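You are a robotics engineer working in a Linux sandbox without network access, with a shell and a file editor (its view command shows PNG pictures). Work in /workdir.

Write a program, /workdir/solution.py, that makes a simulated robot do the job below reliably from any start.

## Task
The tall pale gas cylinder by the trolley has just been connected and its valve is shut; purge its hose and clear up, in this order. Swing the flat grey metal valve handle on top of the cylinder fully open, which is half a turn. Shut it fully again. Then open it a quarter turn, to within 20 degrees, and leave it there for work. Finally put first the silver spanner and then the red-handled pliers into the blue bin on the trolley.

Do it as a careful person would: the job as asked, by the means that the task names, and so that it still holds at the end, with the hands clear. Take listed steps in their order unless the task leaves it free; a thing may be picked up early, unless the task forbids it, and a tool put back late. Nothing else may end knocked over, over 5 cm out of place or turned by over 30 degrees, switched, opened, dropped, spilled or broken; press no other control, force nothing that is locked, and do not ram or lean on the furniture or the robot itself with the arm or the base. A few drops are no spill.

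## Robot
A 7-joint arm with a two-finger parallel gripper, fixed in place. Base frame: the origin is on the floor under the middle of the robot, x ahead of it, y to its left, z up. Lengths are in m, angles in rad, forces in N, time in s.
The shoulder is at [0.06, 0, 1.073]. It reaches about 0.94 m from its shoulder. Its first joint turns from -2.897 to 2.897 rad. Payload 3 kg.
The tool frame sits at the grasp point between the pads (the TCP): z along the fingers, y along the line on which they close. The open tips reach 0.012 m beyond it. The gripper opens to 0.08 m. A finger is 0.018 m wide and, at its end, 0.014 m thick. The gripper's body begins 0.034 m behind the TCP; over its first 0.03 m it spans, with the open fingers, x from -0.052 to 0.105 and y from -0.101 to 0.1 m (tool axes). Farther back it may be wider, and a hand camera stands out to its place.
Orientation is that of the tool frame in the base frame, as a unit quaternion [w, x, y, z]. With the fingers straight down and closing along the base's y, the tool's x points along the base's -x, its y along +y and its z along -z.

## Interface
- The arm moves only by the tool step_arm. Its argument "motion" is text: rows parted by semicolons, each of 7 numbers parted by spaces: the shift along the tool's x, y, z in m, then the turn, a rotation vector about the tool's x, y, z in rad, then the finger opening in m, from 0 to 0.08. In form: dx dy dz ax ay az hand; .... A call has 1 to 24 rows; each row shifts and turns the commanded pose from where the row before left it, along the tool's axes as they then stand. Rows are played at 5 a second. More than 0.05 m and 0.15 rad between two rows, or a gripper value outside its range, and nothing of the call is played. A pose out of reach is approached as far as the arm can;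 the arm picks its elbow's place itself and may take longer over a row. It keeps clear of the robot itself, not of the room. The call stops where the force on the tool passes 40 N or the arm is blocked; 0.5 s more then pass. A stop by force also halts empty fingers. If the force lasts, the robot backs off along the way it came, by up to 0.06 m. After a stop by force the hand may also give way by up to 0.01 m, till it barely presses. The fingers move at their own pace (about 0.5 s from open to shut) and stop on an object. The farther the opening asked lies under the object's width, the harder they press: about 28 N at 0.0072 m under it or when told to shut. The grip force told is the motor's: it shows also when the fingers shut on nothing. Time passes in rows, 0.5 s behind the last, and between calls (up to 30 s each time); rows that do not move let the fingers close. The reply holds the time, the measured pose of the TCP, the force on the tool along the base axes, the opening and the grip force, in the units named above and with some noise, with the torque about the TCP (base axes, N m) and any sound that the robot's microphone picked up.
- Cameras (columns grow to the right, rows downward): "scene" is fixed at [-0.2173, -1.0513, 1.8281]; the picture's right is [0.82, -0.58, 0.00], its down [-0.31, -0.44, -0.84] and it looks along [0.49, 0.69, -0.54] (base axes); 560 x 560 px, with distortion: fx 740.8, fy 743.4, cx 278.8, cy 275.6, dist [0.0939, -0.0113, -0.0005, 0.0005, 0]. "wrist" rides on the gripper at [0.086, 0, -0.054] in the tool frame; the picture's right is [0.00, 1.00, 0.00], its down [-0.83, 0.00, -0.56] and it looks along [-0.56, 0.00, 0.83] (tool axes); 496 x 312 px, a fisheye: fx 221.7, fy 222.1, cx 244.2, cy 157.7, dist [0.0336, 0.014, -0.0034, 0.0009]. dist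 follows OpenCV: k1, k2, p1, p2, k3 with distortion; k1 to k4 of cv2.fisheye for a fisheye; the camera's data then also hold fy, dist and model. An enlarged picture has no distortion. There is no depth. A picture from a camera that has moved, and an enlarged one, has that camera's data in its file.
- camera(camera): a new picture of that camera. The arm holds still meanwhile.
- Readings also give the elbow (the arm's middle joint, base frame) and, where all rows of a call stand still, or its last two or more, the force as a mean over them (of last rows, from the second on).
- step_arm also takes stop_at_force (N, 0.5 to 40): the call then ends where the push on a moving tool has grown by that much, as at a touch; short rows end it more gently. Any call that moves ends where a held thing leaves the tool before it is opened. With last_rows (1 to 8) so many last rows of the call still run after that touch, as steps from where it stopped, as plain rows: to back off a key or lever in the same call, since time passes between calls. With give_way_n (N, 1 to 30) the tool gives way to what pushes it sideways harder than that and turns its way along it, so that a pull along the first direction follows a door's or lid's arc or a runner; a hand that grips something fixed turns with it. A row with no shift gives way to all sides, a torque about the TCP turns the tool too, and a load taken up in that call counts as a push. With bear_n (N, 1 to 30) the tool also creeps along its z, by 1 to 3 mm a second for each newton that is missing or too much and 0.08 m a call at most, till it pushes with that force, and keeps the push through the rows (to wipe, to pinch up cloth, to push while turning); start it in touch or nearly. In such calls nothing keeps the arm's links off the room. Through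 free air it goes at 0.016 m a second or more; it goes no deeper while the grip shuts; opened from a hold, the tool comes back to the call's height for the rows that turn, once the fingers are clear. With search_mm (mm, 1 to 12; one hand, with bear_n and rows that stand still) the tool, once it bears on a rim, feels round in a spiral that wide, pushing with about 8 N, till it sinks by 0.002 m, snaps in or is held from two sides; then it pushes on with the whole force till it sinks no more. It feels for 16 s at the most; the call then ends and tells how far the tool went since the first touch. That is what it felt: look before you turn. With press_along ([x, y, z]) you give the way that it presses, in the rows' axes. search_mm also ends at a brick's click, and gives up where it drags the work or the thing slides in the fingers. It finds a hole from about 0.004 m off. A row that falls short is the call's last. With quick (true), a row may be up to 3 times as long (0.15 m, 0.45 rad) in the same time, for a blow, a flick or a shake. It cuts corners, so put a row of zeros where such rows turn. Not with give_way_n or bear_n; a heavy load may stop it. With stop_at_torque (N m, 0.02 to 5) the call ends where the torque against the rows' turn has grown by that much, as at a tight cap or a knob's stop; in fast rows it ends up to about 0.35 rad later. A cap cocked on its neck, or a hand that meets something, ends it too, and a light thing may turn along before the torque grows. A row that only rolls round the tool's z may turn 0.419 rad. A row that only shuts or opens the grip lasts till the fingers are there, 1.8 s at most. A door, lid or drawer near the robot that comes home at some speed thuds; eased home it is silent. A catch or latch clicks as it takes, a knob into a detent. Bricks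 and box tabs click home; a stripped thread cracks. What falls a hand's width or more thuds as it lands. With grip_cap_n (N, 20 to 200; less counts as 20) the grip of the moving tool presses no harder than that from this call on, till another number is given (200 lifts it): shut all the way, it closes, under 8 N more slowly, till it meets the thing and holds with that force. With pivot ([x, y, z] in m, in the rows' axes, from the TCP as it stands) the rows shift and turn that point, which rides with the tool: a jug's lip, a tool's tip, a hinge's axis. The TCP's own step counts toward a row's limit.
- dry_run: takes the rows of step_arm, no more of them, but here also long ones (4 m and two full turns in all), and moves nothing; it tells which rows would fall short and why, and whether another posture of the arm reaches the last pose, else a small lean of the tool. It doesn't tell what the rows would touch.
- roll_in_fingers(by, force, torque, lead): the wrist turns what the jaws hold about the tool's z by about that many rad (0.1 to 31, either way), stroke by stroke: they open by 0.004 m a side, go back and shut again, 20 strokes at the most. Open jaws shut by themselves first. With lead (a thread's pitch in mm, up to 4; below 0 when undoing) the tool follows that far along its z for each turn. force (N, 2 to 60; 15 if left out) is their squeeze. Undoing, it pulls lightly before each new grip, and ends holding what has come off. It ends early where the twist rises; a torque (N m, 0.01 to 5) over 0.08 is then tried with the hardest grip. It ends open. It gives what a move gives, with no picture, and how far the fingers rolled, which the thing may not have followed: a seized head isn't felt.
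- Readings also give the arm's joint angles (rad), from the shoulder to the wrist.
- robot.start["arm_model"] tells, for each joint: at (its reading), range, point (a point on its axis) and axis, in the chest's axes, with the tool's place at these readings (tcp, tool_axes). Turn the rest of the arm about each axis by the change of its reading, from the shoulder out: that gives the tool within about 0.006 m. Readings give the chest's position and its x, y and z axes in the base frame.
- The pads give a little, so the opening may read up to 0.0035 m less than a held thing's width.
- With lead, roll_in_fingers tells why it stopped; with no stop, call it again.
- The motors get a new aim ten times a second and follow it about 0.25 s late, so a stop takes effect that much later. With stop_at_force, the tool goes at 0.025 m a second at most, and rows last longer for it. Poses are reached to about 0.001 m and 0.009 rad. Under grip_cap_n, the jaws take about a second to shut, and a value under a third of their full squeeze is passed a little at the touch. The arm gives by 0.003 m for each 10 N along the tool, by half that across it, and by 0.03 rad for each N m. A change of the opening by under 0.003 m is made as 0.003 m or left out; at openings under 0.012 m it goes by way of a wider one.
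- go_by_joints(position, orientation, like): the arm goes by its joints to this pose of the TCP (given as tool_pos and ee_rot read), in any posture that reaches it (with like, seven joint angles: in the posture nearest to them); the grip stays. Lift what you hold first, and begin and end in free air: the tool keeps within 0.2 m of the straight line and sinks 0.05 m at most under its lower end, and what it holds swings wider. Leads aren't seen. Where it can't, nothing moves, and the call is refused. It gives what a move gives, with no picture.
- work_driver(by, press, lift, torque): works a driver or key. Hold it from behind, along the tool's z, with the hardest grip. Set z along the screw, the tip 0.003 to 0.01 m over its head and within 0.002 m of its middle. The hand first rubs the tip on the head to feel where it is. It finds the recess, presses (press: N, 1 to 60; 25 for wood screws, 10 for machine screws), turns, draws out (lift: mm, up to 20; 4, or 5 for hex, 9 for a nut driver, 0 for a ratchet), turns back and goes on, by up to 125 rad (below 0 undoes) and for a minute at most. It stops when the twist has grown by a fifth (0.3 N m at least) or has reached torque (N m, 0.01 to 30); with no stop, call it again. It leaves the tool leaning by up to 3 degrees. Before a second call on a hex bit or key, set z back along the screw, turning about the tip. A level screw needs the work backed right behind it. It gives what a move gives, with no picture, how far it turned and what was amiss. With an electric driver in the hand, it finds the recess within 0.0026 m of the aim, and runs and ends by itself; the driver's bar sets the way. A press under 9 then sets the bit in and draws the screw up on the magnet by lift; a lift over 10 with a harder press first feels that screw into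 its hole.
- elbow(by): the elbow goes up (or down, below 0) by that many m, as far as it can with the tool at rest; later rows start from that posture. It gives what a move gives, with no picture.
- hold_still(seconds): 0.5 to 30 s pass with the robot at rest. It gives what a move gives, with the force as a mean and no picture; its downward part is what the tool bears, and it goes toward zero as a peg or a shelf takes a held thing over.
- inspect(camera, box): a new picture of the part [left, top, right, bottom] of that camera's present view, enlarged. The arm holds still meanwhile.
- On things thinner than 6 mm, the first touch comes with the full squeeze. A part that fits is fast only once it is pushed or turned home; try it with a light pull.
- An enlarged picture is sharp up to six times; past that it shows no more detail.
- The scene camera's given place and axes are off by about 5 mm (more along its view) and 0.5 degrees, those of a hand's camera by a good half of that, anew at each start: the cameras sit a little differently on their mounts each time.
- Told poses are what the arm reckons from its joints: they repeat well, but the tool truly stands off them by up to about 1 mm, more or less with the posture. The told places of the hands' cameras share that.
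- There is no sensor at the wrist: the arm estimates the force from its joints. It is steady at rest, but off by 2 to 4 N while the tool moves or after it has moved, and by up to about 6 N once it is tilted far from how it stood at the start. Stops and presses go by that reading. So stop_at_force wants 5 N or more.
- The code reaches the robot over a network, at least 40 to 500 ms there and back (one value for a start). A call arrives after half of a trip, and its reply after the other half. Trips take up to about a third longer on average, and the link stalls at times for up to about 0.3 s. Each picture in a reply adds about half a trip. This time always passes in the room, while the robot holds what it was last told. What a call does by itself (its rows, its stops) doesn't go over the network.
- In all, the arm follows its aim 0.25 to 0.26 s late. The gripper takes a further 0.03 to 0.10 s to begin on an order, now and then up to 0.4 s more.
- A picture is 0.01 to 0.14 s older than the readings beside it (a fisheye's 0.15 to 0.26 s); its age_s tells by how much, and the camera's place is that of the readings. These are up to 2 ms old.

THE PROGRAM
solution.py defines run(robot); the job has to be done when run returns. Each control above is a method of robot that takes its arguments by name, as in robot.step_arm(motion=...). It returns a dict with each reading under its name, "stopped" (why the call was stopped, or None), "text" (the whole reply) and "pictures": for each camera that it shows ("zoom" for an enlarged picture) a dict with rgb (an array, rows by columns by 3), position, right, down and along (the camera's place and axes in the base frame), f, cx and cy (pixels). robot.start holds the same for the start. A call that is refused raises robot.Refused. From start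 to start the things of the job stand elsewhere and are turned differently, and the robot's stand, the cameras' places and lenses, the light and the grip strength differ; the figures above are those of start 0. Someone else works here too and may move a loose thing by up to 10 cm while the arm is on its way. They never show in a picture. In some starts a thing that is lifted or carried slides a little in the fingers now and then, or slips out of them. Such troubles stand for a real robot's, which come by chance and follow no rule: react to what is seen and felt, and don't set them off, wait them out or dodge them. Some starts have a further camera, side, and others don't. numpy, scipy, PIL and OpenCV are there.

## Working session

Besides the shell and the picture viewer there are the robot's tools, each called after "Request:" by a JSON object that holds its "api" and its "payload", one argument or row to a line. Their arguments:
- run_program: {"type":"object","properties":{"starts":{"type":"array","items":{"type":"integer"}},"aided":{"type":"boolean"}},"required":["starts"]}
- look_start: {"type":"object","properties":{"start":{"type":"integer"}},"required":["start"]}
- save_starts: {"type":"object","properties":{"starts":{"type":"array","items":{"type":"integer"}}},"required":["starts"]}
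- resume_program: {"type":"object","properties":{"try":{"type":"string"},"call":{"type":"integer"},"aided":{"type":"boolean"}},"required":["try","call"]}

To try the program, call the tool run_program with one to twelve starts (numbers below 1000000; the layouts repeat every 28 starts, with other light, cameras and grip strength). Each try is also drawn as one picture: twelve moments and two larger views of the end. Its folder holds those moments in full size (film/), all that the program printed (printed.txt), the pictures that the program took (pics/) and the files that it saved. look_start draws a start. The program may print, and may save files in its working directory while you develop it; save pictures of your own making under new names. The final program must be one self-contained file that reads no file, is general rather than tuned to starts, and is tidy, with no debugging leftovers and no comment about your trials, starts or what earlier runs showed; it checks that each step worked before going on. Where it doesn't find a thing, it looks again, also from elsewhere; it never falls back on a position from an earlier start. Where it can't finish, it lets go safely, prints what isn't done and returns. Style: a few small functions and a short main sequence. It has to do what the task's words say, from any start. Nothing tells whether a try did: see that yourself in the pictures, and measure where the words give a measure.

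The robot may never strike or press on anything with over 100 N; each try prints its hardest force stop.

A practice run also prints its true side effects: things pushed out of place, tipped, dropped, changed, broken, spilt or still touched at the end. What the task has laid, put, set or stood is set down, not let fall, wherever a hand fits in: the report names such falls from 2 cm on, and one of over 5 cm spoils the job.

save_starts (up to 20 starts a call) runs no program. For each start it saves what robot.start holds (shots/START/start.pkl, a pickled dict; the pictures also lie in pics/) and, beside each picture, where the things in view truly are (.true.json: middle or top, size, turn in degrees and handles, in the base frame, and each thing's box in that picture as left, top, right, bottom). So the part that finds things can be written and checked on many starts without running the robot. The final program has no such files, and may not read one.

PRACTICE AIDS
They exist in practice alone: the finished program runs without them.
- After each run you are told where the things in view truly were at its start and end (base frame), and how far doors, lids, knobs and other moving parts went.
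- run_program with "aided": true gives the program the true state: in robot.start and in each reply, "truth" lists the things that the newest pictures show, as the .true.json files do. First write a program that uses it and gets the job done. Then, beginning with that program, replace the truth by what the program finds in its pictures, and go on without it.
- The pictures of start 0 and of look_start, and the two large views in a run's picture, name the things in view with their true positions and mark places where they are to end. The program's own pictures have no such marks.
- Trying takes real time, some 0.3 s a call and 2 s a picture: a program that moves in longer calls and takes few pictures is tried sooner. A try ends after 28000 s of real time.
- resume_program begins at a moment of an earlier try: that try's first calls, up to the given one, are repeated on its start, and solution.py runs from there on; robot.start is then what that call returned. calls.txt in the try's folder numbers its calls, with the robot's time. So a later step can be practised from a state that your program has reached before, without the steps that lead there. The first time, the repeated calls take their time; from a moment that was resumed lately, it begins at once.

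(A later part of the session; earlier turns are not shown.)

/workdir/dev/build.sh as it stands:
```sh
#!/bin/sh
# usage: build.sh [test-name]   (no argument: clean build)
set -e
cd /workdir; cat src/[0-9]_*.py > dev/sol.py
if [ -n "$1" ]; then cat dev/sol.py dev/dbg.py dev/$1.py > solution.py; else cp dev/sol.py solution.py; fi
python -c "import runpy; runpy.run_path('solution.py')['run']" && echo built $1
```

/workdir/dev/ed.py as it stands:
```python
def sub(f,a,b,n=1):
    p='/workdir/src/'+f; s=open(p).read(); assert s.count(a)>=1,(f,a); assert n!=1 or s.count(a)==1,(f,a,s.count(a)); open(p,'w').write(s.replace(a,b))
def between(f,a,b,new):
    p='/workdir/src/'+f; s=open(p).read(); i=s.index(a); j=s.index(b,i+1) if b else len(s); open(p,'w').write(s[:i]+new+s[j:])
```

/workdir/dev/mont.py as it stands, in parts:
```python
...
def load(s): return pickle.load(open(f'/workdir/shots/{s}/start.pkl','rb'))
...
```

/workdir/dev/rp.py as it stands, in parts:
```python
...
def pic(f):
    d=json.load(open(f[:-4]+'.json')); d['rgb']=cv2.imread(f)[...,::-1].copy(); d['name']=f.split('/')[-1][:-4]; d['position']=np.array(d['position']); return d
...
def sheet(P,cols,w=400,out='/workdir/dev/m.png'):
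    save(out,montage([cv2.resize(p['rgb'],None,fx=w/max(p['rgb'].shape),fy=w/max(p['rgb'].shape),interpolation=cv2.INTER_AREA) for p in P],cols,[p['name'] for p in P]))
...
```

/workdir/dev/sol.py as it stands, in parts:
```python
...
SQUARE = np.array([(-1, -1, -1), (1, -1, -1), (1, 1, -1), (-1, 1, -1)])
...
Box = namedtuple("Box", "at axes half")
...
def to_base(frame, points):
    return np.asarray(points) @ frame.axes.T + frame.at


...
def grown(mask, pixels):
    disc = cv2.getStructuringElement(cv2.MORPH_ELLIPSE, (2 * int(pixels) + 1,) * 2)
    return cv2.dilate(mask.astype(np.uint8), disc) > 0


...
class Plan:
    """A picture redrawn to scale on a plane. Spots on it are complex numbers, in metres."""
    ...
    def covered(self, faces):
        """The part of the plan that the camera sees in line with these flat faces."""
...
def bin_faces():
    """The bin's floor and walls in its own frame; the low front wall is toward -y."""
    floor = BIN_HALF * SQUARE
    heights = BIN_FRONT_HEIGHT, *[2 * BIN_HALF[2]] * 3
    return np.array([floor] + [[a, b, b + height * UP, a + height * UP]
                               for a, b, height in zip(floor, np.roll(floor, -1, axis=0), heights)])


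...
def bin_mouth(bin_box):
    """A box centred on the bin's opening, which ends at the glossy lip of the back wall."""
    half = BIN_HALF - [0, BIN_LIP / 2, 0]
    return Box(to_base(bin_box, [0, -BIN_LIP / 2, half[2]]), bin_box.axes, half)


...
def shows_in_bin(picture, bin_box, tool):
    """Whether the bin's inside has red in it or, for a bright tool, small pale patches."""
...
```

```bash
cd /workdir; cat dev/g1.py; echo ------; cat dev/g6.py; echo -----; cat dev/t5.py; echo ----; cat dev/dbg.py; echo ---; cat dev/rp.py; ls runs | tail -15
```

```text
from rp import *
from sol import *
import pickle
from multiprocessing import Pool
def one(d):
    F=sorted(glob.glob(d+'/pics/*_zoom.json')); J=[json.load(open(f)) for f in F]; out=[]
    for i in range(len(F)-1):
        a,b=J[i],J[i+1]
        if a['position'][2]>1.55 and a['along'][2]<-0.8 and a['f']<600 and np.linalg.norm(np.subtract(a['position'],b['position']))<0.003:
            o=pic(F[i][:-5]+'.png'); p=pic(F[i+1][:-5]+'.png')
            h,w=p['rgb'].shape[:2]; ray=np.array(p['along'])+np.array(p['right'])*(w/2-p['cx'])/p['f']+np.array(p['down'])*(h/2-p['cy'])/p['f']
            near=p['position']+ray*(0.911-p['position'][2])/ray[2]
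            sc,bx=fit_bin(p,near,0.1)
            if sc>0.8 and np.linalg.norm(bx.at-near)<0.05: out.append((d.split('/')[-1],F[i+1][:-5]+'.png',tuple(bx),'close',F[i][:-5]+'.png'))
            elif not out:
                h,w=o['rgb'].shape[:2]; ray=np.array(o['along'])+np.array(o['right'])*(w/2-o['cx'])/o['f']+np.array(o['down'])*(h/2-o['cy'])/o['f']
                sc,bx=fit_bin(o,o['position']+ray*(0.911-o['position'][2])/ray[2],0.5)
                out.append((d.split('/')[-1],F[i][:-5]+'.png',tuple(bx),'first',F[i][:-5]+'.png'))
    return out
D=[d for d in sorted(glob.glob('/workdir/runs/*')) if d.split('/')[-1][:3] in ('026','028','038','039','043','044','045','046','047','050','051')]
with Pool(2) as P: R=sum(P.map(one,D),[])
pickle.dump(R,open('bins.pkl','wb')); print(len(R),sum(r[3]=='first' for r in R))
------
from rp import *
from sol import *
import pickle
def meas(p,b):
    plan, faces = Plan(p, b.at, 0.22, 0.001), to_base(b, bin_faces())
    mouth = bin_mouth(b)
    through = plan.covered(to_base(mouth, [SQUARE * mouth.half * [1, 1, 0]]))
    body = plan.covered(faces) & plan.seen & ~plan.covered(faces[1:2])
    inside, outside = ~grown(~(body & through), 8), ~grown(~(body & ~through), 8)
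    paler = cv2.morphologyEx(plan.tint, cv2.MORPH_BLACKHAT, np.ones((21, 21)))
    pale=paler > np.maximum(0.3, plan.tint + 0.1)
    return [int((a&m).sum()) for m in (pale,plan.red) for a in (inside,outside)]
for run,f,b,kind,_ in pickle.load(open('bins.pkl','rb')):
    r=meas(pic(f),Box(*b))
    if r[1] or r[3]: print(run[:3],run[9:],f[-12:-9],kind[0],r,end=' | ')
-----
@debug
def run(robot):
    arm = resumed(robot); arm.grip(OPEN); rise(arm); arm.go(overlooking(80 * DEG)); bench = Bench(arm)
    try: stow(bench, PLIERS, [])
    except Failed as e: print('Not done', e)
----


np.set_printoptions(precision=3, suppress=True, linewidth=200)
def logged(owner, name, fmt):
    f = owner[name] if isinstance(owner, dict) else getattr(owner, name)
    def g(*a, **k):
        r = f(*a, **k); t = fmt(r, *a)
        if t is not None: print(name, t)
        return r
    if isinstance(owner, dict): owner[name] = g
    else: setattr(owner, name, g)
import sys, io, pickle
TRUTH = {}
class Spy:
    def __init__(s, r): s.r = r; s.n = 0; s.start = r.start; s.Refused = r.Refused; s.log = []
    def __getattr__(s, k):
        def f(**kw):
            s.n += 1
            try: r = getattr(s.r, k)(**kw)
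            except s.r.Refused as e:
                print('!REFUSED', s.n, k, e); raise
            for t in r.get('truth', []): TRUTH[t['name']] = t
            s.log.append((s.n, k, {a: b for a, b in r.items() if a != 'pictures'}))
            if r.get('stopped'): print('stop' + '!' * ('as much as was' not in r['stopped']), s.n, str(r['stopped'])[:70], r['tool_pos'], r['wrist_force'])
            extra = {a: b for a, b in r.items() if 'sound' in a or 'heard' in a}
            if extra: print('!', s.n, extra)
            return r
        return f
def tr(name):
    t = TRUTH.get(name)
    return '' if not t else 'true %s y%s t%s %s' % (t['centre'], t['yaw'], t['tilt'], t['foot_top_z'])
def ps(p): return '%s y%.0f' % (p.at, heading(p.axes[:, 0]) / DEG)
def gs(g): return '(%.3f %.0f %.0f)' % (g.hand.at[0], heading(g.hand.axes[:, 0]) / DEG, np.arcsin(g.hand.axes[2, 0]) / DEG)
logged(globals(), 'fit_tool', lambda r, plan, tool, *a: '#%d %s %.2f %s h%.3f %s' % (SPY.n, tool.name, r[0], ps(r[1]), r[1].half[1], tr(tool.name)))
logged(globals(), 'fit_bin', lambda r, *a: '#%d %.2f %s %s' % (SPY.n, r[0], ps(r[1]), tr('parts bin')))
logged(globals(), 'find_clutter', lambda r, *a: [b.at for b in r])
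logged(globals(), 'pick_up', lambda r, b, t, g: '! #%d %s %s %s w%.4f' % (SPY.n, t.name, gs(g), r, b.arm.width))
logged(globals(), 'lower_into_bin', lambda r, b, t, g, p: '! #%d %s %s z%.3f w%.4f' % (SPY.n, tuple(p), r, b.arm.pose.at[2], b.arm.width))
logged(globals(), 'lay_down', lambda r, b, t, g: '! #%d %s w%.4f' % (SPY.n, ps(b.arm.pose), b.arm.width))
logged(globals(), 'slide_free', lambda r, b, t, g: '! #%d %s %s' % (SPY.n, t.name, gs(g)))
logged(globals(), 'squeeze_shut', lambda r, b, t, g: '! #%d %s w%.4f' % (SPY.n, gs(g), b.arm.width))
logged(Bench, 'shun', lambda r, b, p: '! #%d at %s' % (SPY.n, b.arm.pose.at))
logged(globals(), 'shows_in_bin', lambda r, *a: '! #%d %s' % (SPY.n, r))
logged(globals(), 'fit_wheel', lambda r, *a: '%.2f %s' % r)
logged(globals(), 'fit_spokes', lambda r, *a: '%.2f' % r[0])
logged(Valve, 'stroke', lambda r, v, by: '#%d %.0f %.1f %.1f' % (SPY.n, by/DEG, r/DEG, v.angle/DEG))
logged(globals(), 'purge_hose', lambda r, *a: '! #%d' % SPY.n)
logged(Bench, 'inspect', lambda r, b, t: None if r else '! #%d miss %s' % (SPY.n, t.name))
_grip = Arm.grip
def grip(self, opening, **k):
    if self.opening == 0 and self.pose.at[2] < 1.2 and TRUTH:
        self.robot.camera(camera='wrist')
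        t = max((TRUTH[n] for n in ('spanner', 'pliers') if n in TRUTH), key=lambda t: -np.linalg.norm(t['centre'] - self.pose.at))
        print('inhand #%d w%.4f z%.3f tilt %s rel %s foot %s' % (SPY.n, self.width, self.pose.at[2], t['tilt'], to_frame(self.pose, t['centre']), t['foot_top_z']))
    return _grip(self, opening, **k)
Arm.grip = grip
def debug(body):
    def run(robot):
        global SPY
        SPY = Spy(robot); out = sys.stdout; sys.stdout = buf = io.StringIO()
        try: body(SPY)
        except Exception:
            import traceback; print('!CRASH', traceback.format_exc()[-400:].replace('\n', ' '))
        finally:
            sys.stdout = out; open('log.txt', 'w').write(buf.getvalue()); pickle.dump(SPY.log, open('log.pkl', 'wb'))
            print('; '.join(l for l in buf.getvalue().split('\n') if '!' in l or 'Not done' in l))
    return run
def resumed(robot):
    robot.start['pictures'] = robot.camera(camera='wrist')['pictures']
    arm = Arm(robot); arm.opening = 0.0 if robot.start['grasp_force'] > 5 else arm.width
    return arm
def state(arm, label, name='spanner'):
    arm.robot.camera(camera='wrist'); t = TRUTH[name]
    print('!', label, 'w%.4f z%.4f tilt %s rel %s f%s' % (arm.width, arm.pose.at[2], t['tilt'], to_frame(arm.pose, t['centre']), SPY.log[-2][2].get('grasp_force')), '\n')
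logged(globals(), 'fit_camera', lambda r, p, *a: '%.2f %s' % (r[0], r[1] - p['position']))
---
import json,glob,cv2,numpy as np,sys
sys.path.insert(0,'/workdir/dev')
from mont import *
def pic(f):
    d=json.load(open(f[:-4]+'.json')); d['rgb']=cv2.imread(f)[...,::-1].copy(); d['name']=f.split('/')[-1][:-4]; d['position']=np.array(d['position']); return d
def pics(run): return [pic(f) for f in sorted(glob.glob(f'/workdir/runs/{run}/pics/*.png'))]
def sheet(P,cols,w=400,out='/workdir/dev/m.png'):
    save(out,montage([cv2.resize(p['rgb'],None,fx=w/max(p['rgb'].shape),fy=w/max(p['rgb'].shape),interpolation=cv2.INTER_AREA) for p in P],cols,[p['name'] for p in P]))
if __name__=='__main__':
    P=pics(sys.argv[1]); print([p['name'] for p in P])
    sheet(eval('P['+sys.argv[2]+']'),int(sys.argv[3]),int(sys.argv[4]) if len(sys.argv)>4 else 400)
047_start162
047_start163
048_start162
049_start143
050_start164
050_start165
050_start166
050_start167
050_start168
050_start169
050_start170
050_start171
050_start172
050_start173
051_start171
```

```bash
cd /workdir/dev; cp -r ../src src_bak6; python - <<'E'
from ed import *
between('2_vision.py','def shows_in_bin','def find_clutter','''def shows_in_bin(picture, bin_box, tool):
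    """Whether the tool's red, or its small pale patches, show more in the bin than outside it."""
    plan, faces = Plan(picture, bin_box.at, 0.22, 0.001), to_base(bin_box, bin_faces())
    mouth = bin_mouth(bin_box)
    through = plan.covered(to_base(mouth, [SQUARE * mouth.half * [1, 1, 0]]))
    body = plan.covered(faces) & plan.seen & ~plan.covered(faces[1:2])
    paler = cv2.morphologyEx(plan.tint, cv2.MORPH_BLACKHAT, np.ones((21, 21)))
    signs = plan.red if tool.red else paler > np.maximum(0.3, plan.tint + 0.1)
    inside, outside = (np.count_nonzero(signs & ~grown(~(body & part), 8))
                       for part in (through, ~through))
    return inside - outside > (200 if tool.red else 15)


''')
E
./build.sh
cat > g7.py <<'E'
from rp import *
import sol, importlib.util, pickle
spec=importlib.util.spec_from_file_location('old','/workdir/dev/sol_v4_clean.py'); old=importlib.util.module_from_spec(spec); spec.loader.exec_module(old)
n=0
for run,f,b,kind,_ in pickle.load(open('bins.pkl','rb')):
    p=pic(f); b=sol.Box(*b); n+=1
    for t,o in ((sol.SPANNER,old.SPANNER),(sol.PLIERS,old.PLIERS)):
        a,c=sol.shows_in_bin(p,b,t),old.shows_in_bin(p,b,o)
        if a!=c: print(run,f[-12:],kind,t.name,'new',a,'old',c)
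print(n)
E
python g7.py
```

```text
built
051_start171 422_zoom.png close pliers new False old True
505
```

```bash
cd /workdir; tail -30 runs/051_start171/calls.txt | cut -c1-160; tail -30 runs/051_start171/log.txt; dev/build.sh t5
```

```text
340 857.4 s step_arm
341 860.0 s go_by_joints
342 864.7 s go_by_joints
343 866.3 s go_by_joints
344 869.5 s step_arm
345 871.0 s hold_still
346 871.3 s inspect
347 878.5 s step_arm
348 879.8 s hold_still
349 880.1 s inspect
350 884.6 s step_arm
351 890.2 s step_arm
352 891.8 s step_arm
353 892.8 s step_arm
354 893.9 s step_arm
355 896.0 s step_arm
356 899.2 s step_arm
357 899.5 s camera
358 901.5 s step_arm
359 903.4 s go_by_joints
360 903.7 s camera
361 905.7 s step_arm
362 906.0 s camera
363 908.2 s step_arm
364 909.2 s step_arm
365 913.9 s go_by_joints
366 915.3 s hold_still
367 915.6 s inspect
368 918.4 s hold_still
369 918.8 s inspect
fit_bin #9 0.90 [0.084 0.689 0.911] y62 true [0.083, 0.692, 0.911] y62.0 t0 [0.849, 0.974]
find_clutter [array([0.289, 0.624, 0.883])]
fit_tool #9 pliers 0.61 [-0.124  0.445  0.857] y-101 h0.057 true [-0.143, 0.452, 0.857] y-88.0 t1 [0.847, 0.866]
fit_tool #11 pliers 0.61 [-0.125  0.446  0.857] y-102 h0.057 true [-0.143, 0.452, 0.857] y-88.0 t1 [0.847, 0.866]
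fit_tool #18 pliers 0.41 [-0.125  0.452  0.857] y-102 h0.057 true [-0.143, 0.452, 0.857] y-88.0 t1 [0.847, 0.866]
fit_tool #21 pliers 0.38 [-0.125  0.45   0.857] y-102 h0.057 true [-0.143, 0.452, 0.857] y-88.0 t1 [0.847, 0.866]
stop 24 stopped in row 2: the force on the tool changed by as much as was aske [-0.1407, 0.3754, 0.863] [1.5, -0.9, 1.7]
squeeze_shut ! #26 (0.078 180 -20) w0.0218
inhand #27 w0.0218 z0.866 tilt 1 rel [ 0.079 -0.007 -0.019] foot [0.847, 0.866]
fit_bin #32 0.90 [0.085 0.689 0.911] y62 true [0.083, 0.692, 0.911] y62.0 t0 [0.849, 0.974]
find_clutter [array([0.289, 0.624, 0.883])]
fit_bin #34 0.92 [0.085 0.69  0.911] y62 true [0.083, 0.692, 0.911] y62.0 t0 [0.849, 0.974]
shows_in_bin ! #34 False
fit_tool #34 pliers 0.63 [-0.124  0.449  0.857] y-101 h0.028 true [-0.132, 0.456, 0.857] y-101.0 t1 [0.847, 0.866]
fit_tool #36 pliers 0.64 [-0.124  0.45   0.857] y-102 h0.028 true [-0.132, 0.456, 0.857] y-101.0 t1 [0.847, 0.866]
fit_tool #43 pliers 0.67 [-0.126  0.453  0.857] y-101 h0.028 true [-0.132, 0.456, 0.857] y-101.0 t1 [0.847, 0.866]
fit_tool #46 pliers 0.62 [-0.126  0.453  0.857] y-101 h0.028 true [-0.132, 0.456, 0.857] y-101.0 t1 [0.847, 0.866]
inhand #54 w0.0540 z1.039 tilt 1 rel [-0.051 -0.006  0.019] foot [1.021, 1.039]
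pick_up ! #55 pliers (-0.055 180 -12) True w0.0540
stop! 56 the held thing left the tool; the commanded pose is now the measured o [0.0673, 0.5443, 1.1193] [2.0, -0.4, 1.2]
! 56 {'heard': 'thud'}
lower_into_bin ! #56 (-1, -0.018) False z1.119 w0.0000
inhand #57 w0.0000 z1.119 tilt 60 rel [0.027 0.019 0.197] foot [0.844, 1.001]
inhand #59 w0.0000 z1.119 tilt 60 rel [0.028 0.02  0.197] foot [0.844, 1.001]
fit_bin #64 0.90 [0.086 0.69  0.911] y64 true [0.085, 0.695, 0.911] y64.0 t0 [0.849, 0.974]
find_clutter [array([0.289, 0.625, 0.883])]
fit_bin #66 0.93 [0.087 0.691 0.911] y63 true [0.085, 0.695, 0.911] y64.0 t0 [0.849, 0.974]
shows_in_bin ! #66 True
fit_tool #66 pliers 0.29 [0.122 0.592 0.982] y79 h0.028 true [0.095, 0.56, 0.922] y-119.0 t60 [0.844, 1.001]
fit_tool #66 pliers 0.31 [0.118 0.583 0.857] y-123 h0.062 true [0.095, 0.56, 0.922] y-119.0 t60 [0.844, 1.001]
built t5
```

Request:
{"api": "resume_program", "payload": {
  "try": "051_start171",
  "call": 364,
  "aided": true
}}

```text
start 171: the program ran to its end; ended at 1165 s after 103 calls; force stops 0; side effects: none; picture: runs/052_start171/film.png
truly, at the start (base frame, m): gas cylinder valve middle [0.794, 0.1, 1.391], turned to 0.0 degrees (shut 0.0, open 180.0); spanner middle [0.306, 0.463, 0.853], turned 173.0 degrees; parts bin middle [0.083, 0.692, 0.911], turned 62.0 degrees; pliers middle [0.044, 0.319, 0.857], turned 50.0 degrees
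truly, at the end (base frame, m): gas cylinder valve middle [0.794, 0.1, 1.391], turned to 89.1 degrees (shut 0.0, open 180.0); spanner middle [0.024, 0.724, 0.909], turned -117.0 degrees; parts bin middle [0.083, 0.692, 0.911], turned 62.0 degrees; pliers middle [0.089, 0.691, 0.909], turned -116.0 degrees
truly, parts that move: gas cylinder valve turns from 0 (shut) to 180 (open) degrees: 0 at the start, 0 to 89.1 on the way, 89.1 at the end
! 3 {'heard': 'thud'}; pick_up ! #31 pliers (0.006 180 20) True w0.0477; !REFUSED 34 go_by_joints it found no way there; nothing moved; !REFUSED 36 go_by_joints it found no way there; nothing moved; shun ! #38 at [-0.042  0.519  1.085]; !REFUSED 42 go_by_joints it found no way there; nothing moved; !REFUSED 44 go_by_joints it found no way there; nothing moved; shun ! #46 at [-0.056  0.495  1.084]; lay_down ! #55 [-0.155  0.471  0.869] y-0 w0.0474; shows_in_bin ! #63 False; pick_up ! #84 pliers (-0.055 180 -12) True w0.0540; lower_into_bin ! #95 (-1, -0.018) True z0.961 w0.0540; shows_in_bin ! #103 True
```

```bash
cd /workdir; dev/build.sh; cp solution.py dev/sol_v5_clean.py; awk 'length>100' solution.py | wc -l
```

```text
built
0
```

Request:
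{"api": "run_program", "payload": {
  "starts": [174,175,176,177,178,179,180,181,182,183,184,185]
}}

```text
start 174: the program ran to its end; ended at 692 s after 323 calls; force stops 0; side effects: none; picture: runs/053_start174/film.png
truly, at the start (base frame, m): gas cylinder valve middle [0.15, -0.844, 1.391], turned to 0.0 degrees (shut 0.0, open 180.0); spanner middle [0.475, -0.349, 0.853], turned 63.0 degrees; parts bin middle [0.474, -0.014, 0.911], turned -133.0 degrees; pliers middle [0.36, -0.39, 0.857], turned 99.0 degrees
truly, at the end (base frame, m): gas cylinder valve middle [0.15, -0.844, 1.391], turned to 88.5 degrees (shut 0.0, open 180.0); spanner middle [0.524, -0.06, 0.909], turned 48.0 degrees; parts bin middle [0.475, -0.013, 0.911], turned -133.0 degrees; pliers middle [0.468, -0.01, 0.909], turned 47.0 degrees
truly, parts that move: gas cylinder valve turns from 0 (shut) to 180 (open) degrees: 0 at the start, 0 to 180 on the way, 88.5 at the end

start 175: the program ran to its end; ended at 739 s after 310 calls; force stops 0; side effects: none; picture: runs/053_start175/film.png
truly, at the start (base frame, m): gas cylinder valve middle [0.632, -0.42, 1.391], turned to 0.0 degrees (shut 0.0, open 180.0); spanner middle [0.406, 0.131, 0.853], turned -80.0 degrees; parts bin middle [0.306, 0.457, 0.911], turned 13.0 degrees; pliers middle [0.484, 0.231, 0.857], turned 156.0 degrees
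truly, at the end (base frame, m): gas cylinder valve middle [0.632, -0.42, 1.391], turned to 89.8 degrees (shut 0.0, open 180.0); spanner middle [0.31, 0.401, 0.893], turned 106.0 degrees; parts bin middle [0.306, 0.458, 0.911], turned 13.0 degrees; pliers middle [0.311, 0.448, 0.909], turned -167.0 degrees
truly, parts that move: gas cylinder valve turns from 0 (shut) to 180 (open) degrees: 0 at the start, 0 to 180 on the way, 89.8 at the end

start 176: the program ran to its end; ended at 1010 s after 484 calls; force stops 0; side effects: none; picture: runs/053_start176/film.png
truly, at the start (base frame, m): gas cylinder valve middle [0.632, -0.42, 1.391], turned to 0.0 degrees (shut 0.0, open 180.0); spanner middle [0.704, 0.257, 0.853], turned -29.0 degrees; parts bin middle [0.412, 0.64, 0.911], turned -109.0 degrees; pliers middle [0.313, 0.344, 0.857], turned 101.0 degrees
truly, at the end (base frame, m): gas cylinder valve middle [0.632, -0.42, 1.391], turned to 90.3 degrees (shut 0.0, open 180.0); spanner middle [0.473, 0.608, 0.909], turned -109.0 degrees; parts bin middle [0.411, 0.631, 0.911], turned -111.0 degrees; pliers middle [0.388, 0.642, 0.909], turned -109.0 degrees
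truly, parts that move: gas cylinder valve turns from 0 (shut) to 180 (open) degrees: 0 at the start, 0 to 180 on the way, 90.3 at the end

start 177: the program ran to its end; ended at 497 s after 234 calls; force stops 0; side effects: none; picture: runs/053_start177/film.png
truly, at the start (base frame, m): gas cylinder valve middle [0.632, -0.42, 1.391], turned to 0.0 degrees (shut 0.0, open 180.0); spanner middle [0.573, 0.247, 0.853], turned -27.0 degrees; parts bin middle [0.252, 0.45, 0.911], turned 17.0 degrees; pliers middle [0.505, 0.114, 0.857], turned 56.0 degrees
truly, at the end (base frame, m): gas cylinder valve middle [0.632, -0.42, 1.391], turned to 90.5 degrees (shut 0.0, open 180.0); spanner middle [0.232, 0.514, 0.909], turned -163.0 degrees; parts bin middle [0.251, 0.451, 0.911], turned 18.0 degrees; pliers middle [0.258, 0.424, 0.909], turned 20.0 degrees
truly, parts that move: gas cylinder valve turns from 0 (shut) to 180 (open) degrees: 0 at the start, 0 to 180 on the way, 90.5 at the end

start 178: the program ran to its end; ended at 464 s after 232 calls; force stops 0; side effects: none; picture: runs/053_start178/film.png
truly, at the start (base frame, m): gas cylinder valve middle [0.632, -0.491, 1.391], turned to 0.0 degrees (shut 0.0, open 180.0); spanner middle [0.491, -0.004, 0.853], turned -45.0 degrees; parts bin middle [0.385, 0.477, 0.911], turned -50.0 degrees; pliers middle [0.441, 0.139, 0.857], turned 49.0 degrees
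truly, at the end (base frame, m): gas cylinder valve middle [0.632, -0.491, 1.391], turned to 90.2 degrees (shut 0.0, open 180.0); spanner middle [0.438, 0.52, 0.909], turned 131.0 degrees; parts bin middle [0.385, 0.477, 0.911], turned -50.0 degrees; pliers middle [0.379, 0.469, 0.91], turned 130.0 degrees
truly, parts that move: gas cylinder valve turns from 0 (shut) to 180 (open) degrees: 0 at the start, 0 to 180 on the way, 90.2 at the end

start 179: the program ran to its end; ended at 1028 s after 446 calls; force stops 0; side effects: none; picture: runs/053_start179/film.png
truly, at the start (base frame, m): gas cylinder valve middle [0.668, -0.456, 1.391], turned to 0.0 degrees (shut 0.0, open 180.0); spanner middle [0.651, 0.245, 0.853], turned -14.0 degrees; parts bin middle [0.499, 0.537, 0.911], turned 65.0 degrees; pliers middle [0.412, 0.339, 0.857], turned 119.0 degrees
truly, at the end (base frame, m): gas cylinder valve middle [0.668, -0.456, 1.391], turned to 90.2 degrees (shut 0.0, open 180.0); spanner middle [0.438, 0.562, 0.909], turned -117.0 degrees; parts bin middle [0.497, 0.53, 0.911], turned 63.0 degrees; pliers middle [0.505, 0.529, 0.909], turned -112.0 degrees
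truly, parts that move: gas cylinder valve turns from 0 (shut) to 180 (open) degrees: 0 at the start, 0 to 180 on the way, 90.2 at the end

start 180: the program ran to its end; ended at 636 s after 273 calls; force stops 0; side effects: none; picture: runs/053_start180/film.png
truly, at the start (base frame, m): gas cylinder valve middle [0.703, -0.42, 1.391], turned to 0.0 degrees (shut 0.0, open 180.0); spanner middle [0.566, 0.044, 0.853], turned 152.0 degrees; parts bin middle [0.258, 0.445, 0.911], turned 158.0 degrees; pliers middle [0.38, 0.108, 0.857], turned -142.0 degrees
truly, at the end (base frame, m): gas cylinder valve middle [0.703, -0.42, 1.391], turned to 89.4 degrees (shut 0.0, open 180.0); spanner middle [0.231, 0.382, 0.909], turned -21.0 degrees; parts bin middle [0.258, 0.445, 0.911], turned 158.0 degrees; pliers middle [0.26, 0.453, 0.909], turned -21.0 degrees
truly, parts that move: gas cylinder valve turns from 0 (shut) to 180 (open) degrees: 0 at the start, 0 to 180 on the way, 89.4 at the end

start 181: the program ran to its end; ended at 773 s after 309 calls; force stops 0; side effects: none; picture: runs/053_start181/film.png
truly, at the start (base frame, m): gas cylinder valve middle [0.668, -0.456, 1.391], turned to 0.0 degrees (shut 0.0, open 180.0); spanner middle [0.703, 0.218, 0.853], turned 133.0 degrees; parts bin middle [0.534, 0.424, 0.911], turned 28.0 degrees; pliers middle [0.53, 0.082, 0.857], turned 126.0 degrees
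truly, at the end (base frame, m): gas cylinder valve middle [0.668, -0.456, 1.391], turned to 89.0 degrees (shut 0.0, open 180.0); spanner middle [0.499, 0.479, 0.909], turned -151.0 degrees; parts bin middle [0.529, 0.421, 0.911], turned 28.0 degrees; pliers middle [0.535, 0.414, 0.909], turned -150.0 degrees
truly, parts that move: gas cylinder valve turns from 0 (shut) to 180 (open) degrees: 0 at the start, 0 to 180 on the way, 89 at the end

start 182: the program ran to its end; ended at 973 s after 450 calls; force stops 1, the hardest at 40 N; side effects: none; picture: runs/053_start182/film.png
truly, at the start (base frame, m): gas cylinder valve middle [0.597, -0.456, 1.391], turned to 0.0 degrees (shut 0.0, open 180.0); spanner middle [0.619, 0.175, 0.853], turned 82.0 degrees; parts bin middle [0.339, 0.536, 0.911], turned -25.0 degrees; pliers middle [0.478, 0.231, 0.857], turned 44.0 degrees
truly, at the end (base frame, m): gas cylinder valve middle [0.597, -0.456, 1.391], turned to 87.9 degrees (shut 0.0, open 180.0); spanner middle [0.365, 0.597, 0.909], turned 155.0 degrees; parts bin middle [0.335, 0.538, 0.911], turned -26.0 degrees; pliers middle [0.334, 0.53, 0.909], turned 157.0 degrees
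truly, parts that move: gas cylinder valve turns from 0 (shut) to 180 (open) degrees: 0 at the start, 0 to 180 on the way, 87.9 at the end

start 183: the program ran to its end; ended at 629 s after 272 calls; force stops 1, the hardest at 40 N; side effects: none; picture: runs/053_start183/film.png
truly, at the start (base frame, m): gas cylinder valve middle [0.632, -0.42, 1.391], turned to 0.0 degrees (shut 0.0, open 180.0); spanner middle [0.461, 0.137, 0.853], turned -40.0 degrees; parts bin middle [0.21, 0.549, 0.911], turned -164.0 degrees; pliers middle [0.375, 0.031, 0.857], turned 109.0 degrees
truly, at the end (base frame, m): gas cylinder valve middle [0.632, -0.42, 1.391], turned to 89.7 degrees (shut 0.0, open 180.0); spanner middle [0.229, 0.486, 0.909], turned 17.0 degrees; parts bin middle [0.211, 0.55, 0.911], turned -164.0 degrees; pliers middle [0.206, 0.558, 0.909], turned 17.0 degrees
truly, parts that move: gas cylinder valve turns from 0 (shut) to 180 (open) degrees: 0 at the start, 0 to 180 on the way, 89.7 at the end

start 184: the program ran to its end; ended at 460 s after 234 calls; force stops 0; side effects: none; picture: runs/053_start184/film.png
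truly, at the start (base frame, m): gas cylinder valve middle [0.703, -0.42, 1.391], turned to 0.0 degrees (shut 0.0, open 180.0); spanner middle [0.594, 0.069, 0.853], turned -18.0 degrees; parts bin middle [0.244, 0.274, 0.911], turned -2.0 degrees; pliers middle [0.435, -0.006, 0.857], turned -37.0 degrees
truly, at the end (base frame, m): gas cylinder valve middle [0.703, -0.42, 1.391], turned to 89.7 degrees (shut 0.0, open 180.0); spanner middle [0.248, 0.342, 0.909], turned -1.0 degrees; parts bin middle [0.248, 0.273, 0.911], turned -1.0 degrees; pliers middle [0.245, 0.243, 0.91], turned 0.0 degrees
truly, parts that move: gas cylinder valve turns from 0 (shut) to 180 (open) degrees: 0 at the start, 0 to 180 on the way, 89.7 at the end

start 185: the program ran to its end; ended at 562 s after 226 calls; force stops 0; side effects: none; picture: runs/053_start185/film.png
truly, at the start (base frame, m): gas cylinder valve middle [0.668, -0.456, 1.391], turned to 0.0 degrees (shut 0.0, open 180.0); spanner middle [0.687, 0.159, 0.853], turned -65.0 degrees; parts bin middle [0.477, 0.496, 0.911], turned -3.0 degrees; pliers middle [0.451, 0.136, 0.857], turned -60.0 degrees
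truly, at the end (base frame, m): gas cylinder valve middle [0.668, -0.456, 1.391], turned to 89.4 degrees (shut 0.0, open 180.0); spanner middle [0.482, 0.562, 0.909], turned 177.0 degrees; parts bin middle [0.477, 0.496, 0.911], turned -3.0 degrees; pliers middle [0.487, 0.486, 0.918], turned 179.0 degrees
truly, parts that move: gas cylinder valve turns from 0 (shut) to 180 (open) degrees: 0 at the start, 0 to 180 on the way, 89.4 at the end
```

```bash
cd /workdir; ls runs/053_start175 runs/053_start175/film; cat runs/053_start*/printed.txt; cat dev/mont.py; ls dev
```

```text
runs/053_start175:
calls.txt
film
film.png
pics
printed.txt
solution.py

runs/053_start175/film:
00_0s.png
01_30s.png
02_67s.png
03_95s.png
04_123s.png
05_156s.png
06_223s.png
07_281s.png
08_352s.png
09_455s.png
10_636s.png
11_739s.png
import pickle, cv2, numpy as np, json, sys, os
def load(s): return pickle.load(open(f'/workdir/shots/{s}/start.pkl','rb'))
def truth(s):
    T={}
    for c in ('scene','wrist','side'):
        p=f'/workdir/shots/{s}/pics/000_{c}.true.json'
        if os.path.exists(p):
            for t in json.load(open(p))['things']:
                T.setdefault(t['name'],t).setdefault('cams',[]).append(c)
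    return T
def montage(ims,cols,labels=None):
    h=max(i.shape[0] for i in ims); w=max(i.shape[1] for i in ims)
    rows=(len(ims)+cols-1)//cols
    M=np.zeros((rows*h,cols*w,3),np.uint8)
    for k,i in enumerate(ims):
        if i.ndim==2: i=np.dstack([i]*3)
        i=np.ascontiguousarray(i).copy()
        if labels: 
            cv2.putText(i,str(labels[k]),(4,18),0,0.6,(0,0,0),3); cv2.putText(i,str(labels[k]),(4,18),0,0.6,(255,255,0),1)
        M[k//cols*h:k//cols*h+i.shape[0],k%cols*w:k%cols*w+i.shape[1]]=i
    return M
def save(n,im): cv2.imwrite(n,im[...,::-1])
if __name__=='__main__':
    for s in range(40):
        d=load(s);T=truth(s)
        print(s,'tool',d['tool_pos'],'chest',d['chest position'],'scene',d['pictures']['scene']['position'], 'side',d['pictures'].get('side',{}).get('position'))
        for n,t in T.items(): print('    ',n,t['centre'],t.get('size'),t.get('yaw'),t.get('foot_top_z'),t.get('shut_open'),t.get('axis'),t['cams'])
    for a in range(0,28,12):
        ss=list(range(a,min(a+12,36)))
        save(f'dev/scene{a}.png',montage([load(s)['pictures']['scene']['rgb'] for s in ss],4,ss))
b1.py
b2.py
b3.py
b4.py
b5.py
bins.pkl
build.sh
c1.py
cam.py
close.pkl
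dbg.py
e1.py
e2.py
e3.py
ed.py
f1.py
f2.py
f3.py
f4.py
f5.py
fit.py
g1.py
g2.py
g3.py
g4.py
g5.py
g6.py
g7.py
kin.py
lg.py
m.png
mk.sh
mont.py
o1.py
o2.py
o3.py
p1.py
p2.py
p2_0.txt
p2_5.txt
p3.py
pk.py
q1.py
q2.py
q3.py
res.py
room.png
rp.py
s1.py
s2.py
scene0.png
scene12.png
scene24.png
side.png
sol.py
sol_v1_clean.py
sol_v2_clean.py
sol_v3_clean.py
sol_v4_clean.py
sol_v5_clean.py
src_bak1
src_bak2
src_bak3
src_bak4
src_bak5
src_bak6
t1.py
t2.py
t3.py
t4.py
t5.py
t6.py
v1.py
v2.py
w1.py
w2.py
w3.py
wrist.png
x1.py
x2.py
x3.py
x4.py
x5.py
x6.py
xlib.py
```

View /workdir/runs/053_start175/film.png

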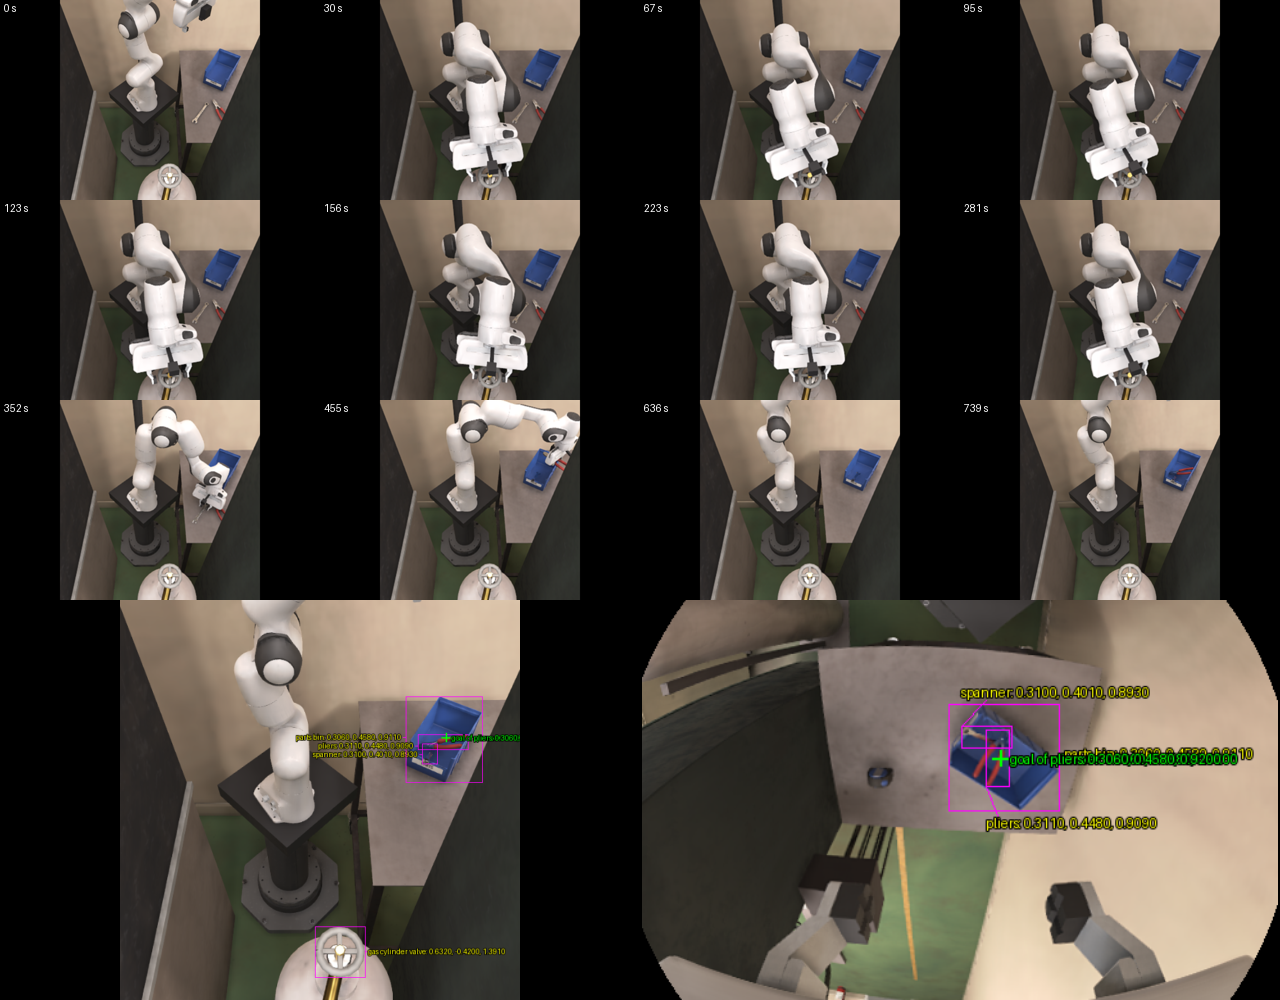

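```bash
cd /workdir/dev; cat > ends.py <<'E'
from rp import *
P=[]
for pre in sys.argv[1:]:
  for d in sorted(glob.glob(f'/workdir/runs/{pre}_*')):
    p=pic(sorted(glob.glob(d+'/pics/*_zoom.png'))[-1]); p['name']=d.split('start')[-1]; P.append(p)
sheet(P,4,380)
E
python ends.py 053; sed -n 165,215p ../runs/053_start175/calls.txt | tr '\n' ';'; ls ../runs/053_start182/pics | head -20; cat res.py
```

```text
165 354.4 s step_arm;166 355.4 s step_arm;167 356.4 s step_arm;168 358.4 s step_arm;169 361.7 s step_arm;170 363.5 s step_arm;171 365.2 s go_by_joints;172 368.2 s go_by_joints;173 370.1 s step_arm;174 371.9 s step_arm;175 372.9 s step_arm;176 375.6 s go_by_joints;177 376.9 s hold_still;178 377.3 s inspect;179 380.3 s hold_still;180 380.6 s inspect;181 386.4 s go_by_joints;182 387.7 s hold_still;183 388.0 s inspect;184 398.3 s hold_still;185 398.6 s inspect;186 405.1 s step_arm;187 407.8 s go_by_joints;188 411.8 s go_by_joints;189 413.4 s go_by_joints;190 416.8 s step_arm;191 418.1 s hold_still;192 418.4 s inspect;193 426.1 s step_arm;194 427.4 s hold_still;195 427.8 s inspect;196 432.6 s step_arm;197 438.3 s step_arm;198 439.8 s step_arm;199 440.8 s step_arm;200 442.9 s step_arm;201 446.1 s step_arm;202 447.9 s step_arm;203 455.2 s go_by_joints;204 457.2 s go_by_joints;205 459.9 s go_by_joints;206 465.6 s step_arm;207 468.0 s step_arm;208 473.4 s step_arm;209 475.2 s step_arm;210 477.3 s step_arm;211 480.5 s step_arm;212 483.6 s go_by_joints;213 485.0 s hold_still;214 485.3 s inspect;215 488.3 s hold_still;000_scene.json
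000_scene.png
000_side.json
000_side.png
000_wrist.json
000_wrist.png
002_wrist.json
002_wrist.png
006_zoom.json
006_zoom.png
008_zoom.json
008_zoom.png
013_zoom.json
013_zoom.png
016_zoom.json
016_zoom.png
018_zoom.json
018_zoom.png
030_zoom.json
030_zoom.png
def resumed(robot):
    robot.start['pictures'] = robot.camera(camera='wrist')['pictures']
    arm = Arm(robot); arm.opening = 0.0 if robot.start['grasp_force'] > 5 else arm.width
    return arm
def state(arm, label, name='spanner'):
    arm.robot.camera(camera='wrist'); t = TRUTH[name]
    print('!', label, 'w%.4f z%.4f tilt %s rel %s f%s' % (arm.width, arm.pose.at[2], t['tilt'], to_frame(arm.pose, t['centre']), SPY.log[-2][2].get('grasp_force')), '\n')
```

View /workdir/dev/m.png

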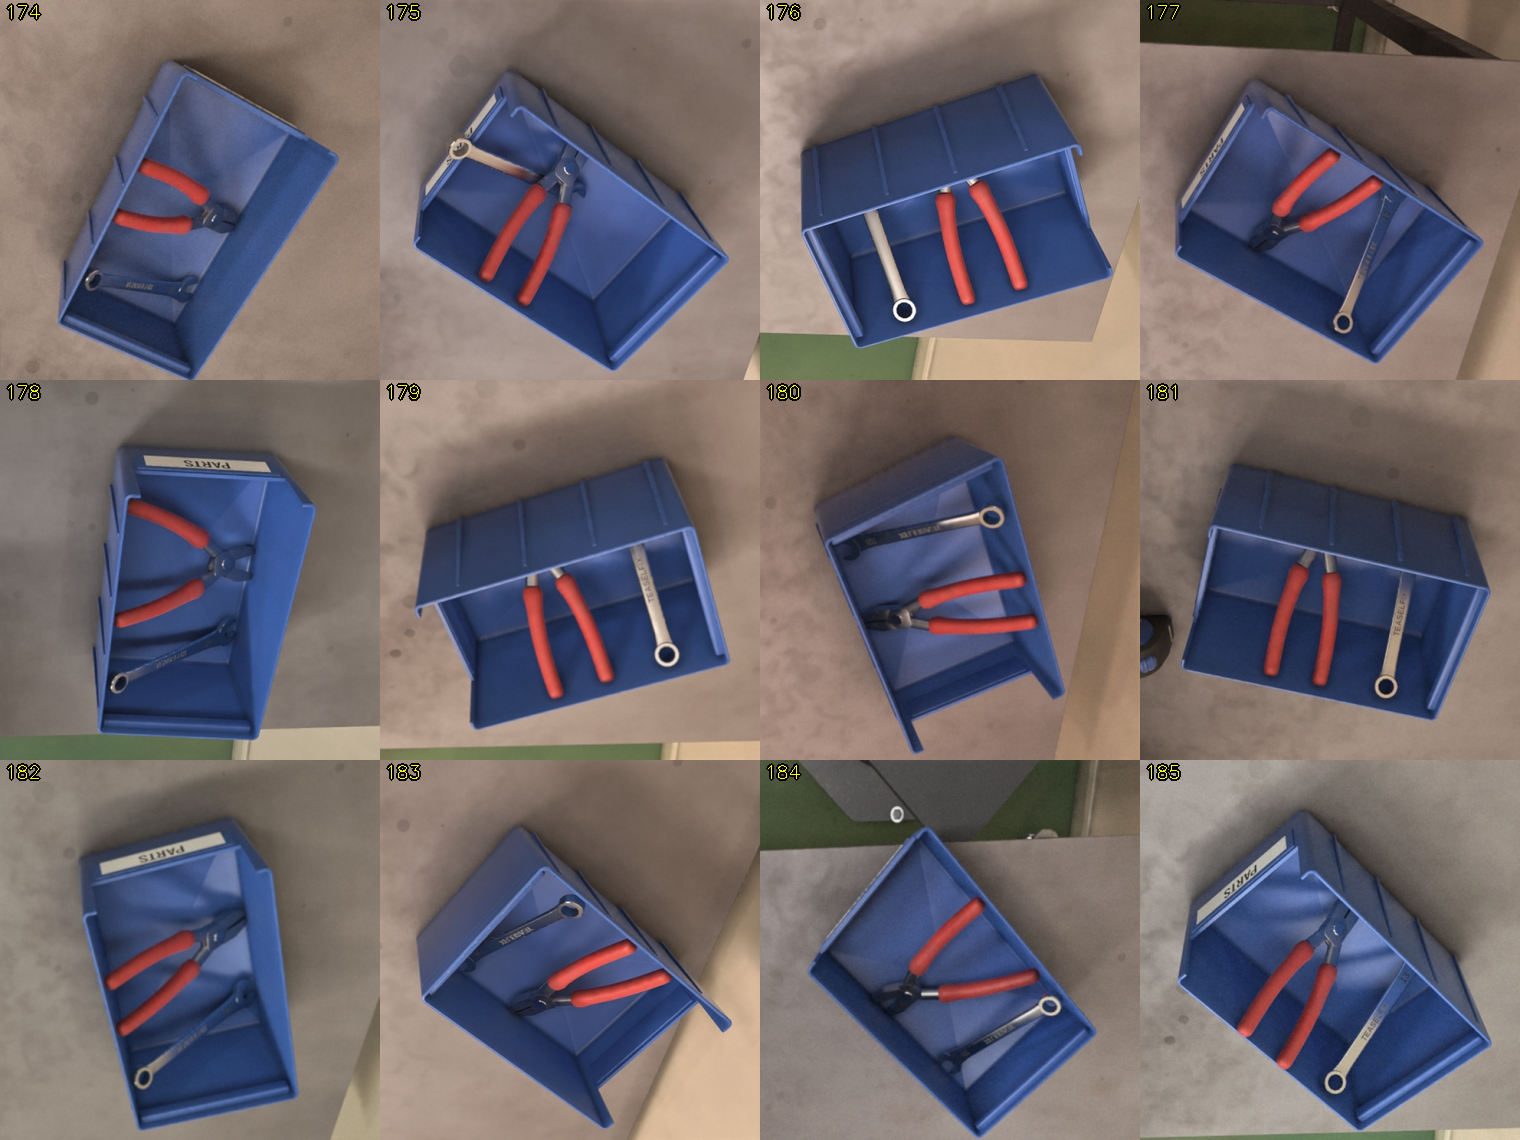

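```bash
cd /workdir; head -20 dev/t4.py dev/t6.py; dev/build.sh t4
```

```text
==> dev/t4.py <==
run = debug(run)

==> dev/t6.py <==
@debug
def run(robot):
    arm = Arm(robot); bench = Bench(arm)
    try: purge_hose(arm, bench)
    except Failed as e: print('Not done', e)
built t4
```

Request:
{"api": "run_program", "payload": {
  "starts": [182,183]
}}

```text
start 182: the program ran to its end; ended at 572 s after 279 calls; force stops 0; side effects: none; picture: runs/054_start182/film.png
truly, at the start (base frame, m): gas cylinder valve middle [0.597, -0.456, 1.391], turned to 0.0 degrees (shut 0.0, open 180.0); spanner middle [0.619, 0.175, 0.853], turned 82.0 degrees; parts bin middle [0.339, 0.536, 0.911], turned -25.0 degrees; pliers middle [0.478, 0.231, 0.857], turned 44.0 degrees
truly, at the end (base frame, m): gas cylinder valve middle [0.597, -0.456, 1.391], turned to 88.8 degrees (shut 0.0, open 180.0); spanner middle [0.368, 0.597, 0.909], turned 156.0 degrees; parts bin middle [0.339, 0.537, 0.911], turned -26.0 degrees; pliers middle [0.336, 0.527, 0.909], turned 155.0 degrees
truly, parts that move: gas cylinder valve turns from 0 (shut) to 180 (open) degrees: 0 at the start, 0 to 180 on the way, 88.8 at the end
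purge_hose ! #148; pick_up ! #178 spanner (0.024 180 0) True w0.0138; lay_down ! #185 [0.584 0.549 0.862] y-90 w0.0138; shows_in_bin ! #192 False; pick_up ! #218 spanner (-0.046 180 -20) True w0.0120; lower_into_bin ! #229 (-1, 0.068) True z0.955 w0.0120; shows_in_bin ! #236 True; pick_up ! #259 pliers (-0.055 180 -12) True w0.0543; lower_into_bin ! #271 (-1, -0.018) True z0.964 w0.0543; shows_in_bin ! #278 True

start 183: the program ran to its end; ended at 757 s after 314 calls; force stops 0; side effects: none; picture: runs/054_start183/film.png
truly, at the start (base frame, m): gas cylinder valve middle [0.632, -0.42, 1.391], turned to 0.0 degrees (shut 0.0, open 180.0); spanner middle [0.461, 0.137, 0.853], turned -40.0 degrees; parts bin middle [0.21, 0.549, 0.911], turned -164.0 degrees; pliers middle [0.375, 0.031, 0.857], turned 109.0 degrees
truly, at the end (base frame, m): gas cylinder valve middle [0.632, -0.42, 1.391], turned to 89.3 degrees (shut 0.0, open 180.0); spanner middle [0.23, 0.487, 0.909], turned 15.0 degrees; parts bin middle [0.213, 0.552, 0.911], turned -165.0 degrees; pliers middle [0.209, 0.557, 0.909], turned 18.0 degrees
truly, parts that move: gas cylinder valve turns from 0 (shut) to 180 (open) degrees: 0 at the start, 0 to 180 on the way, 89.3 at the end
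purge_hose ! #154; pick_up ! #178 spanner (-0.046 180 -12) True w0.0120; lower_into_bin ! #188 (-1, 0.068) True z0.960 w0.0120; shows_in_bin ! #195 True; pick_up ! #218 pliers (0.006 0 10) True w0.0477; lay_down ! #225 [0.338 0.217 0.865] y-135 w0.0477; shows_in_bin ! #232 False; inspect ! #244 miss pliers; shun ! #244 at [0.384 0.26  0.913]; pick_up ! #244 pliers (-0.055 180 -12) False w0.0767; shows_in_bin ! #250 False; squeeze_shut ! #267 (0.078 180 -20) w0.0221; shows_in_bin ! #274 False; pick_up ! #294 pliers (-0.055 180 -12) True w0.0543; lower_into_bin ! #306 (-1, -0.018) True z0.961 w0.0545; shows_in_bin ! #313 True
```

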